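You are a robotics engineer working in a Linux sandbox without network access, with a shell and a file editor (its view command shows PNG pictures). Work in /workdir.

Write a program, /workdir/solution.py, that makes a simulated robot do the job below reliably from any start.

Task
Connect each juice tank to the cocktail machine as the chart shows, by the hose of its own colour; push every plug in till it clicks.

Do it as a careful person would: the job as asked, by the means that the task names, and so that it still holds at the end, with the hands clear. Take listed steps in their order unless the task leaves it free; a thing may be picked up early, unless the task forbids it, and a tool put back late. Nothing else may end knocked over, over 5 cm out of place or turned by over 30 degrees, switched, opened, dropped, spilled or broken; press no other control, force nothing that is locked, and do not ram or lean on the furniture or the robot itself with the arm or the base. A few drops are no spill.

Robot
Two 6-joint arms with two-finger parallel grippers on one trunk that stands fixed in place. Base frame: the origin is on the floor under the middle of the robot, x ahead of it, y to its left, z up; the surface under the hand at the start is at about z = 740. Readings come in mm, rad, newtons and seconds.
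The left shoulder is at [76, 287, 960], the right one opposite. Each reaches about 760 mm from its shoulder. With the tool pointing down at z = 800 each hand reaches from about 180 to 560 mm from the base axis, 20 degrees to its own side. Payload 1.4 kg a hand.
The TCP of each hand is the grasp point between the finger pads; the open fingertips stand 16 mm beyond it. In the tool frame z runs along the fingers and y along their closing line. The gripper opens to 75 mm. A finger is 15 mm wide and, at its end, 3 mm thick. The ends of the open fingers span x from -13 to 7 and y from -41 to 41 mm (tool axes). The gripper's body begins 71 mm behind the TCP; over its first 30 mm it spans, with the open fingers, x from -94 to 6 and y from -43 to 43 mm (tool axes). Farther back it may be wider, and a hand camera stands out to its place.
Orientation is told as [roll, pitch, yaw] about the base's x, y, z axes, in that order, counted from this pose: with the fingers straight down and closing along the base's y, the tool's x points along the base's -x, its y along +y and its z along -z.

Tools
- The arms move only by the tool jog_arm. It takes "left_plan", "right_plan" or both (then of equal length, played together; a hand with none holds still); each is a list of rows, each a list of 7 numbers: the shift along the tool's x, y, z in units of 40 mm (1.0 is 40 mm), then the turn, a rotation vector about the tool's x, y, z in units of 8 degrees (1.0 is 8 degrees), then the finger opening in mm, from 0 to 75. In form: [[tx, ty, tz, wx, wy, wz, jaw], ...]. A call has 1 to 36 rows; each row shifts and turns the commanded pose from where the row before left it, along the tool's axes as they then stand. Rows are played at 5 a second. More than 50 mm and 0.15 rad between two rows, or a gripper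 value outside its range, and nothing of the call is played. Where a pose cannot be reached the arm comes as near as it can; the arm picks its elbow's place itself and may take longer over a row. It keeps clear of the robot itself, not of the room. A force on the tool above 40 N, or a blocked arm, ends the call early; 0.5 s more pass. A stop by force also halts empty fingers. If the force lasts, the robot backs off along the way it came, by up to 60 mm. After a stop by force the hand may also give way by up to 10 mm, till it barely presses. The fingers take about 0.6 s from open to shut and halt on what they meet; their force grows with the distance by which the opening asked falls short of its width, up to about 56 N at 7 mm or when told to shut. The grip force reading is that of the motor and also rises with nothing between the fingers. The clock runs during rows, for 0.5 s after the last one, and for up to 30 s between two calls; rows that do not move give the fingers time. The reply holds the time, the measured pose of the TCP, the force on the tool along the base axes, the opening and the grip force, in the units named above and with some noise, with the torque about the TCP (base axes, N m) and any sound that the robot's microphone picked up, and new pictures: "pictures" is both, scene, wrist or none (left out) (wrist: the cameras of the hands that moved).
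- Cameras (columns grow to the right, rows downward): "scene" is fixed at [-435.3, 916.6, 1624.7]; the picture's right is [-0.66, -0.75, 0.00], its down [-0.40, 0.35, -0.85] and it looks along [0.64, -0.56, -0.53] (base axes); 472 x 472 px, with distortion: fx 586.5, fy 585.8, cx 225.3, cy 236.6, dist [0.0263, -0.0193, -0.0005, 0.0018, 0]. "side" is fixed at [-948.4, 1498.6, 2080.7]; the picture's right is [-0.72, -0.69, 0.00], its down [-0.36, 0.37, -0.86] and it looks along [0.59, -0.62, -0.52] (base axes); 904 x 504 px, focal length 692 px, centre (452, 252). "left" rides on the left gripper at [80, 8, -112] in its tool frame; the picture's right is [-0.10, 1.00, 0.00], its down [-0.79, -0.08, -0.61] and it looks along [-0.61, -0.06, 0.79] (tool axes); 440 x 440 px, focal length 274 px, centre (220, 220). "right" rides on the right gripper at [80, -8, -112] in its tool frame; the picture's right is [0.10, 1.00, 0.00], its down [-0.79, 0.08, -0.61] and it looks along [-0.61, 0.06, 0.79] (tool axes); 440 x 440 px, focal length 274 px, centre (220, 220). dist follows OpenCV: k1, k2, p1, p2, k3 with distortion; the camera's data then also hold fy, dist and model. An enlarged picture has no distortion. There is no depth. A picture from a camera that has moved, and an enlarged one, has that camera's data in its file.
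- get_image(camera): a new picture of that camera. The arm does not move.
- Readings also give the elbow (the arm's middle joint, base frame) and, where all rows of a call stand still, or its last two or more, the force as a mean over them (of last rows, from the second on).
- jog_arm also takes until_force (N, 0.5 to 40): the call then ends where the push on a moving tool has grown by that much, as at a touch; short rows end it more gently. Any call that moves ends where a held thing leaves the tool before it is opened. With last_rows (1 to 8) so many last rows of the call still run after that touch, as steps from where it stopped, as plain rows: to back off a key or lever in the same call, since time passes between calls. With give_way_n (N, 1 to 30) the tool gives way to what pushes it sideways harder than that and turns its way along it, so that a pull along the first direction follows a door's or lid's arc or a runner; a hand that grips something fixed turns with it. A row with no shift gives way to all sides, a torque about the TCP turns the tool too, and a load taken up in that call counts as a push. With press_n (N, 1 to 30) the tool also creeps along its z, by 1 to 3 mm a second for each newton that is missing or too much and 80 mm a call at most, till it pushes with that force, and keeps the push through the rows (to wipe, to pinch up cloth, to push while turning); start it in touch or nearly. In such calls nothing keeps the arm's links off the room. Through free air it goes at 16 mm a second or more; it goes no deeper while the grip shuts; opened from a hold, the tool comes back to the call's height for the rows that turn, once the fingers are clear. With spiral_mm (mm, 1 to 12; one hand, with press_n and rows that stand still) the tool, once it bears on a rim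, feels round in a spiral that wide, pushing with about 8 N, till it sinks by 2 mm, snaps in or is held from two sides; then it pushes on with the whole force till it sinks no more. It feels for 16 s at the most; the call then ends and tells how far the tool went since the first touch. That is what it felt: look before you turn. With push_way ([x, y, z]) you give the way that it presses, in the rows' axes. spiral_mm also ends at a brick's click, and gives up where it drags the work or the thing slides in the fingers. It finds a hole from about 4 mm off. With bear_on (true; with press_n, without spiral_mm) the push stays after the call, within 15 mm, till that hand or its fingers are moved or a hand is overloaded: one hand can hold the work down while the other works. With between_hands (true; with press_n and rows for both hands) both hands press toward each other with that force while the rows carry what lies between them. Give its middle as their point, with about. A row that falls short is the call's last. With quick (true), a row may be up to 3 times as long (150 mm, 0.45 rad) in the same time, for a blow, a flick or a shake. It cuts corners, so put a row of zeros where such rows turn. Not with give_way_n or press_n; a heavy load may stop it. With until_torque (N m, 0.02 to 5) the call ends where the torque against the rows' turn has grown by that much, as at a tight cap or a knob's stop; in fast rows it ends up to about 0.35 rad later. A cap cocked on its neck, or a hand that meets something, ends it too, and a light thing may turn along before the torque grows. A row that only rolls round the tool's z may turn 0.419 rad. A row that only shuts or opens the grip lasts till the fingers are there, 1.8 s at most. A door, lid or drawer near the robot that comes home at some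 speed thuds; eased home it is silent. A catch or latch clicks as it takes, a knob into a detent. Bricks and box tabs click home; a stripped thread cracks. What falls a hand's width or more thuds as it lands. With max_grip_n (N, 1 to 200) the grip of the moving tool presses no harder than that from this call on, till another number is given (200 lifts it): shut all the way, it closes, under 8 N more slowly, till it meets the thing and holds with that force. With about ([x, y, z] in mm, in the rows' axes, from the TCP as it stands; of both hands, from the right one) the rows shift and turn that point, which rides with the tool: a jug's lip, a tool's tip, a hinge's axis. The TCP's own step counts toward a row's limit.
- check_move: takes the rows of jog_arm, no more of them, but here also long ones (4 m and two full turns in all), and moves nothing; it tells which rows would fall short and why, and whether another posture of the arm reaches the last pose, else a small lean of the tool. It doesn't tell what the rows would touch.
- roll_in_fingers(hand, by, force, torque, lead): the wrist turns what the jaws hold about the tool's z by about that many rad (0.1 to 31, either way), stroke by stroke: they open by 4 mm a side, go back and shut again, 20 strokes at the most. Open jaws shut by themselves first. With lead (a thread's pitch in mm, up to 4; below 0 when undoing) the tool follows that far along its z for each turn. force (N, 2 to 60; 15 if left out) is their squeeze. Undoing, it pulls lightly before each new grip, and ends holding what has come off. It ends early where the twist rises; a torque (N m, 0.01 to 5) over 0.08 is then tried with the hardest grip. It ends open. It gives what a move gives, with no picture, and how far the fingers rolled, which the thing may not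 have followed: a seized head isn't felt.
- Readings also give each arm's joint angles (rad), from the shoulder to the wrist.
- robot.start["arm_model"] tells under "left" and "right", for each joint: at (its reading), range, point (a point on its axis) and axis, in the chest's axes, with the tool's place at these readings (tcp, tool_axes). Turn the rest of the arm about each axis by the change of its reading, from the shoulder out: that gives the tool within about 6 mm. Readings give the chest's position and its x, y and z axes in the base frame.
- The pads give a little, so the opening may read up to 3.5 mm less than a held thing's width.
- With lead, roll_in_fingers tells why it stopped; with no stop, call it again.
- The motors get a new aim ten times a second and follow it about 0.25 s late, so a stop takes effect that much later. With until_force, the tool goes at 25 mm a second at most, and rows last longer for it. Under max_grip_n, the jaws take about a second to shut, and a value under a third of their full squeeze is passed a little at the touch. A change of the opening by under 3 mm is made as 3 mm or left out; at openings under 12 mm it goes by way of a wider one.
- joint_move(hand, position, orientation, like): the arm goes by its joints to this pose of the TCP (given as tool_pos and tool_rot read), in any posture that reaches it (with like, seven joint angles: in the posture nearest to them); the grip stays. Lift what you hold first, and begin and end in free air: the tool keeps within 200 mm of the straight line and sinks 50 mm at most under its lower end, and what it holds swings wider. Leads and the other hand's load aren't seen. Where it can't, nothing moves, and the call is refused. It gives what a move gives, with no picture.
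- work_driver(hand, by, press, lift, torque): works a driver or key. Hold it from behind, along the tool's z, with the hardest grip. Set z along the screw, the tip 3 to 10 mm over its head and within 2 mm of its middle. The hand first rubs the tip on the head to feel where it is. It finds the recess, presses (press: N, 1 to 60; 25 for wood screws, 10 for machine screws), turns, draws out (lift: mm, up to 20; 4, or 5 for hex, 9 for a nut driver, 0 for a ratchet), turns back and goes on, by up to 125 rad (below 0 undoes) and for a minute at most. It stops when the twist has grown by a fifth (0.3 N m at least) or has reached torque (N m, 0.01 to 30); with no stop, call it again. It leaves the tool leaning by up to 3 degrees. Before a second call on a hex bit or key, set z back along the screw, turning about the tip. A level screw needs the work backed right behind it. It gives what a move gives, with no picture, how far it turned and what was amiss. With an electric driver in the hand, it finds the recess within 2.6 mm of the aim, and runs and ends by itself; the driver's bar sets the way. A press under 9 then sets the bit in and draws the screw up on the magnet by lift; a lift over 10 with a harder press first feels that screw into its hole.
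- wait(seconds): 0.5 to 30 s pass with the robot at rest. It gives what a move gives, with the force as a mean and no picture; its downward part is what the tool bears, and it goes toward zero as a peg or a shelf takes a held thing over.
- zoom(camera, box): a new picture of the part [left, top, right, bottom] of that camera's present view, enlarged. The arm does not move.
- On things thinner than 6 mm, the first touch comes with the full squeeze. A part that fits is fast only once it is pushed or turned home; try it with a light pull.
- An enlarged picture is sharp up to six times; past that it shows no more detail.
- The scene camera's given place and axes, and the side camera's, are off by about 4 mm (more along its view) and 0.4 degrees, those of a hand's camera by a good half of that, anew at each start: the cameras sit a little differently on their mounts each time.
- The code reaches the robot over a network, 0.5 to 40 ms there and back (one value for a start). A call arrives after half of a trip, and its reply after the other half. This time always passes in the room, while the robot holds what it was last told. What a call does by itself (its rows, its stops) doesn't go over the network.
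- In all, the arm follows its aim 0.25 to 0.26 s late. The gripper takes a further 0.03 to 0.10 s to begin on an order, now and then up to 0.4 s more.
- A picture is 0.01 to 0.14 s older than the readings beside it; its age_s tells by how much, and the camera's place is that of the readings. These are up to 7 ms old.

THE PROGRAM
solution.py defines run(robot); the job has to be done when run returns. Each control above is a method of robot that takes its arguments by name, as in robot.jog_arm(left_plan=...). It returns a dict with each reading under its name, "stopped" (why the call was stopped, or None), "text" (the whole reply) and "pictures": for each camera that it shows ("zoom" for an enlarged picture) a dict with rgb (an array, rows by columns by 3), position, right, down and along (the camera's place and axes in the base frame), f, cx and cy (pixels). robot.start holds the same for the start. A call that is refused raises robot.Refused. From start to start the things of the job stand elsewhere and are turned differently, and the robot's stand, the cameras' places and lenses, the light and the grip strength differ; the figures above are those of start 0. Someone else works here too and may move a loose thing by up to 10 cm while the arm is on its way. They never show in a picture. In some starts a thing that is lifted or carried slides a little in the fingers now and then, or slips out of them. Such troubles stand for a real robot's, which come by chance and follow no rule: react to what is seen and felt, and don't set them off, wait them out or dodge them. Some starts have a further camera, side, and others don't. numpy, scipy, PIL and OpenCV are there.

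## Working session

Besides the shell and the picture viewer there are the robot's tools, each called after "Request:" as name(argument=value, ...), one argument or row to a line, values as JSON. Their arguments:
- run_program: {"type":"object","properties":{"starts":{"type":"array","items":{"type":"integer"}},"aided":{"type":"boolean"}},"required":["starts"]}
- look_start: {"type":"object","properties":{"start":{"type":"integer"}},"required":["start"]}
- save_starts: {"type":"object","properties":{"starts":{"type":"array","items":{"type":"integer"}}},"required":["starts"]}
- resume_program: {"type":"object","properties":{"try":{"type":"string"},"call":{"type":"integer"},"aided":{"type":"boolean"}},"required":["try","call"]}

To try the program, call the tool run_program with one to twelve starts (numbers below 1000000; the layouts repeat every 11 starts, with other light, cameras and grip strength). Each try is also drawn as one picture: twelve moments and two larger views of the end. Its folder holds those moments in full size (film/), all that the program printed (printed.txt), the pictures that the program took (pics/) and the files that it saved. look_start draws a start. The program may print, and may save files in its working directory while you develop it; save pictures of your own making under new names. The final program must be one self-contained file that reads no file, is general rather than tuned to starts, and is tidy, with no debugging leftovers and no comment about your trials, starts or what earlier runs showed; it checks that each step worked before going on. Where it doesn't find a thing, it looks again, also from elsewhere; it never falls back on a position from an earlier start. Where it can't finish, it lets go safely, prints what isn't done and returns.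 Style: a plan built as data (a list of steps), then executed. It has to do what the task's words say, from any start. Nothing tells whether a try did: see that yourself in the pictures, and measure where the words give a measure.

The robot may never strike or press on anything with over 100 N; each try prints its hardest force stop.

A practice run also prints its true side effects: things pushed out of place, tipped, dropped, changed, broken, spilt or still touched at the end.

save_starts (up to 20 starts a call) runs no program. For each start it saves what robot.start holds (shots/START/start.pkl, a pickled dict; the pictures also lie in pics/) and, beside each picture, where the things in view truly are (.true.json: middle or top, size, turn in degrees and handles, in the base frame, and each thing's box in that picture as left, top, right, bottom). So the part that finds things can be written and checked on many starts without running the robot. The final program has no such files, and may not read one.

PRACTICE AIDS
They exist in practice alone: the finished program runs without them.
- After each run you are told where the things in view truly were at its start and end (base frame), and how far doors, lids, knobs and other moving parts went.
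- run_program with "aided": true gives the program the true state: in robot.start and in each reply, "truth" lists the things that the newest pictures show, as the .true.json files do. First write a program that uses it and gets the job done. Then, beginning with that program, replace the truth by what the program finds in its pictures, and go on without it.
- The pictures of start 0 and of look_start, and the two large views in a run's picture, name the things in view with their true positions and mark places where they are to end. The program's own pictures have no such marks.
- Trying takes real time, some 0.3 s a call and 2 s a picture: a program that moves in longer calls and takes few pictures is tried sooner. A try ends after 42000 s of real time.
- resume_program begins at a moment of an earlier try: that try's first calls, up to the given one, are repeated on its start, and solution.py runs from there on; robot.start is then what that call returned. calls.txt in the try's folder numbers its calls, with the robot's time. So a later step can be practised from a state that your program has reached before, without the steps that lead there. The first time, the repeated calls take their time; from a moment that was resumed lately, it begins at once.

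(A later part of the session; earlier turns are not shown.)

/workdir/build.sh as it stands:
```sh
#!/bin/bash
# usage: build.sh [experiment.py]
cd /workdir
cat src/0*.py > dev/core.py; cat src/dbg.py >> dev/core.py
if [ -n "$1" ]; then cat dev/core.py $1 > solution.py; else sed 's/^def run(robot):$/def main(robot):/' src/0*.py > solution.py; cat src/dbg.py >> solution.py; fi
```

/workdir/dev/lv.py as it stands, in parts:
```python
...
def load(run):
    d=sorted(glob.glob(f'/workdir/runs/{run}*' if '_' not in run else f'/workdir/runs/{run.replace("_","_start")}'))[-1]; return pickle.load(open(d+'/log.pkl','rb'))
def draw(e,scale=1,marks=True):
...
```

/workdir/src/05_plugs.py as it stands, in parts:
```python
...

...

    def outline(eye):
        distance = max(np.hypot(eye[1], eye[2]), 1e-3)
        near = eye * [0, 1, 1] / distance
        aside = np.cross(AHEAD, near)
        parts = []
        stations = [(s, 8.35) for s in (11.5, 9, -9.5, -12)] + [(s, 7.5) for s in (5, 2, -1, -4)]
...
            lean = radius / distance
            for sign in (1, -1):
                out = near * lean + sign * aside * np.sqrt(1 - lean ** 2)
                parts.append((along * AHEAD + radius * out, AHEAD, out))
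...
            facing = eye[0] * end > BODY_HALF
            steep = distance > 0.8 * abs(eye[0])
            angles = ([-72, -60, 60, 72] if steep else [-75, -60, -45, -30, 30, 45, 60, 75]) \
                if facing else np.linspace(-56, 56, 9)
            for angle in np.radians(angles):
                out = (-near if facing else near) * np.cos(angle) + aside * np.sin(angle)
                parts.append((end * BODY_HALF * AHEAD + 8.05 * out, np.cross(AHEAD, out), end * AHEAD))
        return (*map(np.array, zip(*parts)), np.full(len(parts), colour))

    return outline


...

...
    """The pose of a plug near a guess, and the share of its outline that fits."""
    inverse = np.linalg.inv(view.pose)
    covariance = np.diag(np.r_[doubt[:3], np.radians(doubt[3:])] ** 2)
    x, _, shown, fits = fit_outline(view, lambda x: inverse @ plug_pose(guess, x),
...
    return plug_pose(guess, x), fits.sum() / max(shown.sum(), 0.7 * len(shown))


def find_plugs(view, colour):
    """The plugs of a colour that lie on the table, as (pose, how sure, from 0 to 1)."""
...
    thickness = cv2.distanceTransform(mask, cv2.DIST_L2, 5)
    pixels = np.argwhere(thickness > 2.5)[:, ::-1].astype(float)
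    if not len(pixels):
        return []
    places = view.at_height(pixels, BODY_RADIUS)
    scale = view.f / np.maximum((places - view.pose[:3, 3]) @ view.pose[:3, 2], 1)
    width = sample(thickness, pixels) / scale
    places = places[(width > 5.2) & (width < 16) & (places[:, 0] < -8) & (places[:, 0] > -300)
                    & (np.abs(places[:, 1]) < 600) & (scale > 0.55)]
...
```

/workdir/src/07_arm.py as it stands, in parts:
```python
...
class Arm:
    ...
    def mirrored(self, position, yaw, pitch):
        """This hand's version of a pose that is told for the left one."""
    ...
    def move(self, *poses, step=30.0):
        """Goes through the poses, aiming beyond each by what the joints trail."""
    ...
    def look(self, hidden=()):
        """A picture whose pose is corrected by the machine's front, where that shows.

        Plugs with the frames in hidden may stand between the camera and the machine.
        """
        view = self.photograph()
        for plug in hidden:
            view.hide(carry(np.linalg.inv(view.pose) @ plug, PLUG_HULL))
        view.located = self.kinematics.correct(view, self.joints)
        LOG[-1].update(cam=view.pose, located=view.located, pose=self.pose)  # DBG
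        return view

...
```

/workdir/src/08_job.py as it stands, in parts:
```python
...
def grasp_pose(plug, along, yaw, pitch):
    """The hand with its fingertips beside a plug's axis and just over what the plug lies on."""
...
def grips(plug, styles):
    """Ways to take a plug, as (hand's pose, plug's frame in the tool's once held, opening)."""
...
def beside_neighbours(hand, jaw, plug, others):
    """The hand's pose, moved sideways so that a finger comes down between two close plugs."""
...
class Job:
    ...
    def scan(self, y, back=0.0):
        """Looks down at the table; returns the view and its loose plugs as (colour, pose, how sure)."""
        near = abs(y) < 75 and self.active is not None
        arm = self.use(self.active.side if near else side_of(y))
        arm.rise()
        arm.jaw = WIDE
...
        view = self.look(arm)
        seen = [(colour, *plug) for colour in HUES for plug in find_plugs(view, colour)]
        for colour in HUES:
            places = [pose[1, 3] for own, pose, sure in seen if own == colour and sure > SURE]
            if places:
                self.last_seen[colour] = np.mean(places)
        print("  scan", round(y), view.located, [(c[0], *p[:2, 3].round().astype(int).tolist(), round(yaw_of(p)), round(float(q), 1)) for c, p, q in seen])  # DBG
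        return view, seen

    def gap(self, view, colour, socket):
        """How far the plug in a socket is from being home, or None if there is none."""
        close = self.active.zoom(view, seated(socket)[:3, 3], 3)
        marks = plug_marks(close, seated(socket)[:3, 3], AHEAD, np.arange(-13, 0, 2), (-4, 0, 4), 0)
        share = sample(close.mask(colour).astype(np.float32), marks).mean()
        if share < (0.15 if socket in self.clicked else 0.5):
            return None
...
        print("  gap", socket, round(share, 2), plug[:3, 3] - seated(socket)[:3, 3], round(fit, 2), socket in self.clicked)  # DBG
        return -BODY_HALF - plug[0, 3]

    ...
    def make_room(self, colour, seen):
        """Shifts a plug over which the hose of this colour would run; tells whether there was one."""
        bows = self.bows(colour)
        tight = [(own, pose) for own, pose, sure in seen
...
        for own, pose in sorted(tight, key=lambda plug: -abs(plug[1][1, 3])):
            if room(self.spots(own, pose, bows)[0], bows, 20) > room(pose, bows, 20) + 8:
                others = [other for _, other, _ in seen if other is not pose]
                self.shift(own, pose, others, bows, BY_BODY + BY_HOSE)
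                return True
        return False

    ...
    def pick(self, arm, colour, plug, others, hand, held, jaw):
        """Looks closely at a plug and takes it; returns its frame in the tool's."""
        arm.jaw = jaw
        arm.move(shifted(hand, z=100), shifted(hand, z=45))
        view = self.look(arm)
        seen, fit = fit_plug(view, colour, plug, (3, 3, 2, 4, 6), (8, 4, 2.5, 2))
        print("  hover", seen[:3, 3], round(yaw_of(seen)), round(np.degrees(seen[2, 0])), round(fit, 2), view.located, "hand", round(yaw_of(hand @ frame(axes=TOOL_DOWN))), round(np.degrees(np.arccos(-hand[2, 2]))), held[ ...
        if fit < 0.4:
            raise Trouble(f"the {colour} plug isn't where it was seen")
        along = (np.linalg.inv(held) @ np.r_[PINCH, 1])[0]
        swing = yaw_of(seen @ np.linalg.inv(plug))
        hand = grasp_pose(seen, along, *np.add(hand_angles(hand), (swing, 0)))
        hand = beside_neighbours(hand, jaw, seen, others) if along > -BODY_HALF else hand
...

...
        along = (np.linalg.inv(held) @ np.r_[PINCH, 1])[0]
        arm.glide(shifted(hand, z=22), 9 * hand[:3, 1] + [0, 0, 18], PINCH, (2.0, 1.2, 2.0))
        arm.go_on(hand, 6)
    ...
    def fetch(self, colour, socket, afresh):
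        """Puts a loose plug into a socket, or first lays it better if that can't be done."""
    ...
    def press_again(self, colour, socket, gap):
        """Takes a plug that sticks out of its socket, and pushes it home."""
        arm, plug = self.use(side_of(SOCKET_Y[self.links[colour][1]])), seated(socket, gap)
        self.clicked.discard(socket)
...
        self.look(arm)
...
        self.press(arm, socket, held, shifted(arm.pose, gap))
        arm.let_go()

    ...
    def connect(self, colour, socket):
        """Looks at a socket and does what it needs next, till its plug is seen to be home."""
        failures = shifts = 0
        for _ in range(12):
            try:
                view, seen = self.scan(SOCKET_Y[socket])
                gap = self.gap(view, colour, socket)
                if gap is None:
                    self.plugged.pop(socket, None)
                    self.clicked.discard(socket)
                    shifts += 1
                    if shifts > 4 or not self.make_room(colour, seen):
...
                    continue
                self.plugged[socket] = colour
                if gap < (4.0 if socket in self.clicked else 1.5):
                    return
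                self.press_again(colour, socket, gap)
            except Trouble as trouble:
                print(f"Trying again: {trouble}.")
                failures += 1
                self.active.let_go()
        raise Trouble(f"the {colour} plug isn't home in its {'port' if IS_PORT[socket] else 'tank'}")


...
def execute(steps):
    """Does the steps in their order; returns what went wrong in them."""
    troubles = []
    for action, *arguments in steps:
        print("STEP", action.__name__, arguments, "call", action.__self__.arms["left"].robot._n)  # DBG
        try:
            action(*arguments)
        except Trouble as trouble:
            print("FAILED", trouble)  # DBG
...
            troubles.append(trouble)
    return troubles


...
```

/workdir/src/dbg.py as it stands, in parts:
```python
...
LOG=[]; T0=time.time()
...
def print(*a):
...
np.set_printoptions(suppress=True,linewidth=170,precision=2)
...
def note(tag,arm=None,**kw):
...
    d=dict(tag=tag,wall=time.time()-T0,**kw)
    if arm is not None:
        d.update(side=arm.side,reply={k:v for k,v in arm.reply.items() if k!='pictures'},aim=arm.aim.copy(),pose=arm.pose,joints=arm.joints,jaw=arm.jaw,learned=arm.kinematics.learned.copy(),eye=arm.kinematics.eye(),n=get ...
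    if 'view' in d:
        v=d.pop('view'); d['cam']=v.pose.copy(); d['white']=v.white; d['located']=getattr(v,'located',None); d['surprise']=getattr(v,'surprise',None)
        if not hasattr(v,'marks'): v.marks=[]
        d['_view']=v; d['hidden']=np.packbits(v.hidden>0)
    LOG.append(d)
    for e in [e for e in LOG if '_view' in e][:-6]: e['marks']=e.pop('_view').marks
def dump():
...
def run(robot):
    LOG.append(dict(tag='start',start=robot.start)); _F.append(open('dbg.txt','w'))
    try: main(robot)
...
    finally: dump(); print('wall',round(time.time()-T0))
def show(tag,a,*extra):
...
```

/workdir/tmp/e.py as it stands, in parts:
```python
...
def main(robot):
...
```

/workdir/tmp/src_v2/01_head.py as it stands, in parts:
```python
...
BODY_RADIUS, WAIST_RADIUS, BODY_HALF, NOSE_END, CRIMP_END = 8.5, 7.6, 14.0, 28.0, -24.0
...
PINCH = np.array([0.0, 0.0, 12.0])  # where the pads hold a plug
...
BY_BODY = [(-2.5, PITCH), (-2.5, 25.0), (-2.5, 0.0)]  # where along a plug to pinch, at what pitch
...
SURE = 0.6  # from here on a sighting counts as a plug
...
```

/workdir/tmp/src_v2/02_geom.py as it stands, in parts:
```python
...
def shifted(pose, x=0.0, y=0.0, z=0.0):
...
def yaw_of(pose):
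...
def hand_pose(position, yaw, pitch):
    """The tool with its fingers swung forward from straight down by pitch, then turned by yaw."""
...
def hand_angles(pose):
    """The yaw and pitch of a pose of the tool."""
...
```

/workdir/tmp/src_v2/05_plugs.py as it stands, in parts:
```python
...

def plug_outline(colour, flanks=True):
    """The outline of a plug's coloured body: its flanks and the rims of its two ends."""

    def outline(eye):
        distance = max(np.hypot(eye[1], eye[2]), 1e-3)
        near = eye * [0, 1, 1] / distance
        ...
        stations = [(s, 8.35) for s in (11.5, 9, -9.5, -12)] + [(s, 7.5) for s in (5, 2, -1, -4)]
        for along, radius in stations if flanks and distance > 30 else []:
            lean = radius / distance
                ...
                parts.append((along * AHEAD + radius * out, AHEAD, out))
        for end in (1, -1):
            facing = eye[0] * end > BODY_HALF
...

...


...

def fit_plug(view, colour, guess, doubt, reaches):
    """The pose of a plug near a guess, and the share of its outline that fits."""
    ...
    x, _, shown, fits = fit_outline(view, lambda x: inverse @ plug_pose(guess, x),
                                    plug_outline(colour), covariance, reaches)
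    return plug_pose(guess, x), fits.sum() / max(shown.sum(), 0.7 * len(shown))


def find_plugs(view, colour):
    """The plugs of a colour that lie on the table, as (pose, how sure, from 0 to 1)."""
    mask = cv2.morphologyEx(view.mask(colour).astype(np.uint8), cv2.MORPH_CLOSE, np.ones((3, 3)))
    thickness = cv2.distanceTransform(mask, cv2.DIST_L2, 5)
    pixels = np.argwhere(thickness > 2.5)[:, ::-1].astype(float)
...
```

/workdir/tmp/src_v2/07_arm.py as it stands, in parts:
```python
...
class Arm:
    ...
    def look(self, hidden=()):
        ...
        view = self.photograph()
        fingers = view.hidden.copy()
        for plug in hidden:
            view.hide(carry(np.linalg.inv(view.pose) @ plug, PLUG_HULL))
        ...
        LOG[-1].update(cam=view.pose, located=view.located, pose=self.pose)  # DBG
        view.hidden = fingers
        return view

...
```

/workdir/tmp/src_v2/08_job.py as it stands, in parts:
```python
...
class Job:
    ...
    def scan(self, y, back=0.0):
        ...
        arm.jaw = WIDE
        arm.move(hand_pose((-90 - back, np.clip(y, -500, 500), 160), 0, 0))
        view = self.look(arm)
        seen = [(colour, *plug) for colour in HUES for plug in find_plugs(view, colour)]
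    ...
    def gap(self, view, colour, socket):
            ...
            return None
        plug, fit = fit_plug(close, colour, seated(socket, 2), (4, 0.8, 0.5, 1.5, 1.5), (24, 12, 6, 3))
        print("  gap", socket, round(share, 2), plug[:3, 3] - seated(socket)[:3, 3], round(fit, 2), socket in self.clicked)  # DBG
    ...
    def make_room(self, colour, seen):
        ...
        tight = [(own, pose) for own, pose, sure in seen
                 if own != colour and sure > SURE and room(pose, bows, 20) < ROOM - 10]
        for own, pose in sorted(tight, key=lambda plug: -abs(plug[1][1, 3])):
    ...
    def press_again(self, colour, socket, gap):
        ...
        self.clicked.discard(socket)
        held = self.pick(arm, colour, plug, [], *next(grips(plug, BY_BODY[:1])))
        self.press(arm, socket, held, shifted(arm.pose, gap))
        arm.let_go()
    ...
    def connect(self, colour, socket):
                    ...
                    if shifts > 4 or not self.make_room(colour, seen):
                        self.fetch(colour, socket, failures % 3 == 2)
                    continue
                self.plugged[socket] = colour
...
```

View /workdir/start0/pics/000_scene.png

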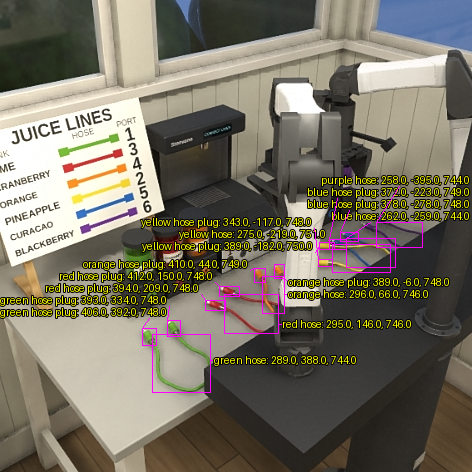

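```bash
cd /workdir; cp -r src tmp/src_v2; python3 - <<'EOF'
import re
def sub(path, old, new):
    s=open(path).read(); assert s.count(old)==1, (path, old, s.count(old)); open(path,'w').write(s.replace(old,new))
p='src/05_plugs.py'
sub(p,'''def plug_outline(colour, flanks=True):
    """The outline of a plug's coloured body: its flanks and the rims of its two ends."""
''','''def plug_outline(colour, ends):
    """The outline of a plug's coloured body: its flanks and the rims of its ends (1 is the front)."""
''')
sub(p,"stations if flanks and distance > 30 else []","stations if distance > 30 else []")
sub(p,"for end in (1, -1):","for end in ends:")
sub(p,"def fit_plug(view, colour, guess, doubt, reaches):","def fit_plug(view, colour, guess, doubt, reaches, ends=(1, -1)):")
sub(p,"plug_outline(colour), covariance","plug_outline(colour, ends), covariance")
sub(p,'''    mask = cv2.morphologyEx(view.mask(colour).astype(np.uint8), cv2.MORPH_CLOSE, np.ones((3, 3)))
''','''    mask = (view.mask(colour) & (view.hidden < 0.5)).astype(np.uint8)
    mask = cv2.morphologyEx(mask, cv2.MORPH_CLOSE, np.ones((3, 3)))
''')
p='src/07_arm.py'
sub(p,'''        fingers = view.hidden.copy()
''','')
sub(p,'''        view.hidden = fingers
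''','')
sub(p,'''pose=self.pose)  # DBG
        return view''','''pose=self.pose)  # DBG
        return view''')
p='src/08_job.py'
sub(p,'''        arm.move(hand_pose((-90 - back, np.clip(y, -500, 500), 160), 0, 0))
''','''        arm.move(arm.mirrored((-90 - back, np.clip(arm.sign * y, 20, 500), 160), 0, 0))
''')
sub(p,"(4, 0.8, 0.5, 1.5, 1.5), (24, 12, 6, 3))","(4, 0.8, 0.5, 1.5, 1.5), (24, 12, 6, 3), [-1])")
sub(p,'''if own != colour and sure > SURE and room''','''if own not in [colour, *self.plugged.values()] and sure > SURE and room''')
sub(p,'''        along = (np.linalg.inv(held) @ np.r_[PINCH, 1])[0]
        swing = yaw_of(seen @ np.linalg.inv(plug))
        hand = grasp_pose(seen, along, *np.add(hand_angles(hand), (swing, 0)))
        hand = beside_neighbours(hand, jaw, seen, others) if along > -BODY_HALF else hand
''','''        along = (np.linalg.inv(held) @ np.r_[PINCH, 1])[0]
        swing = yaw_of(seen @ np.linalg.inv(plug))
        hand = grasp_pose(seen, along, *np.add(hand_angles(hand), (swing, 0)))
        hand = beside_neighbours(hand, jaw, seen, others) if along > -BODY_HALF else hand
        return self.grasp(arm, colour, hand, held)

    def grasp(self, arm, colour, hand, held):
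        """Comes down to a pose and shuts the fingers; returns the plug's frame in the tool's."""
        along = (np.linalg.inv(held) @ np.r_[PINCH, 1])[0]
''')
sub(p,'''        held = self.pick(arm, colour, plug, [], *next(grips(plug, BY_BODY[:1])))
''','''        hand, held, arm.jaw = next(grips(plug, BY_BODY[:1]))
        arm.move(shifted(hand, z=80), shifted(hand, z=45))
        self.look(arm)
        held = self.grasp(arm, colour, hand, held)
''')
sub(p,'''                        self.fetch(colour, socket, failures % 3 == 2)
''','''                        afresh, failures = failures >= 2, failures % 2
                        self.fetch(colour, socket, afresh)
''')
sub(p,'''            print("FAILED", trouble)  # DBG
''','''            print("FAILED", trouble)  # DBG
            raise Abort  # DBG
''')
p='src/dbg.py'
sub(p,'''    try: main(robot)
''','''    try: main(robot)
    except Abort: builtins.print('ABORTED at call',robot._n)
''')
sub(p,'''def note(tag,arm=None,**kw):
''','''class Abort(Exception): pass
MAXCALLS=1000
def note(tag,arm=None,**kw):
    if arm is not None and arm.robot._n>MAXCALLS: raise Abort
''')
EOF
grep -n "def look" -A16 src/07_arm.py; grep -n "self.look(arm" src/08_job.py
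```

```text
309:    def look(self, hidden=()):
310-        """A picture whose pose is corrected by the machine's front, where that shows.
311-
312-        Plugs with the frames in hidden may stand between the camera and the machine.
313-        """
314-        view = self.photograph()
315-        for plug in hidden:
316-            view.hide(carry(np.linalg.inv(view.pose) @ plug, PLUG_HULL))
317-        view.located = self.kinematics.correct(view, self.joints)
318-        LOG[-1].update(cam=view.pose, located=view.located, pose=self.pose)  # DBG
319-        return view
320-
321-    def zoom(self, view, point, times):
322-        """An enlarged picture round a point, from the pose of the view just taken."""
323-        half = view.size / times / 2
324-        middle = np.clip(view.project(point) + 0.5, half, view.size - half)
325-        box = np.r_[middle - half, middle + half].round().astype(int).tolist()
142:        view = self.look(arm)
240:        view = self.look(arm)
295:        view = self.look(arm, held)
323:                self.look(arm, held)
366:        self.look(arm)
```

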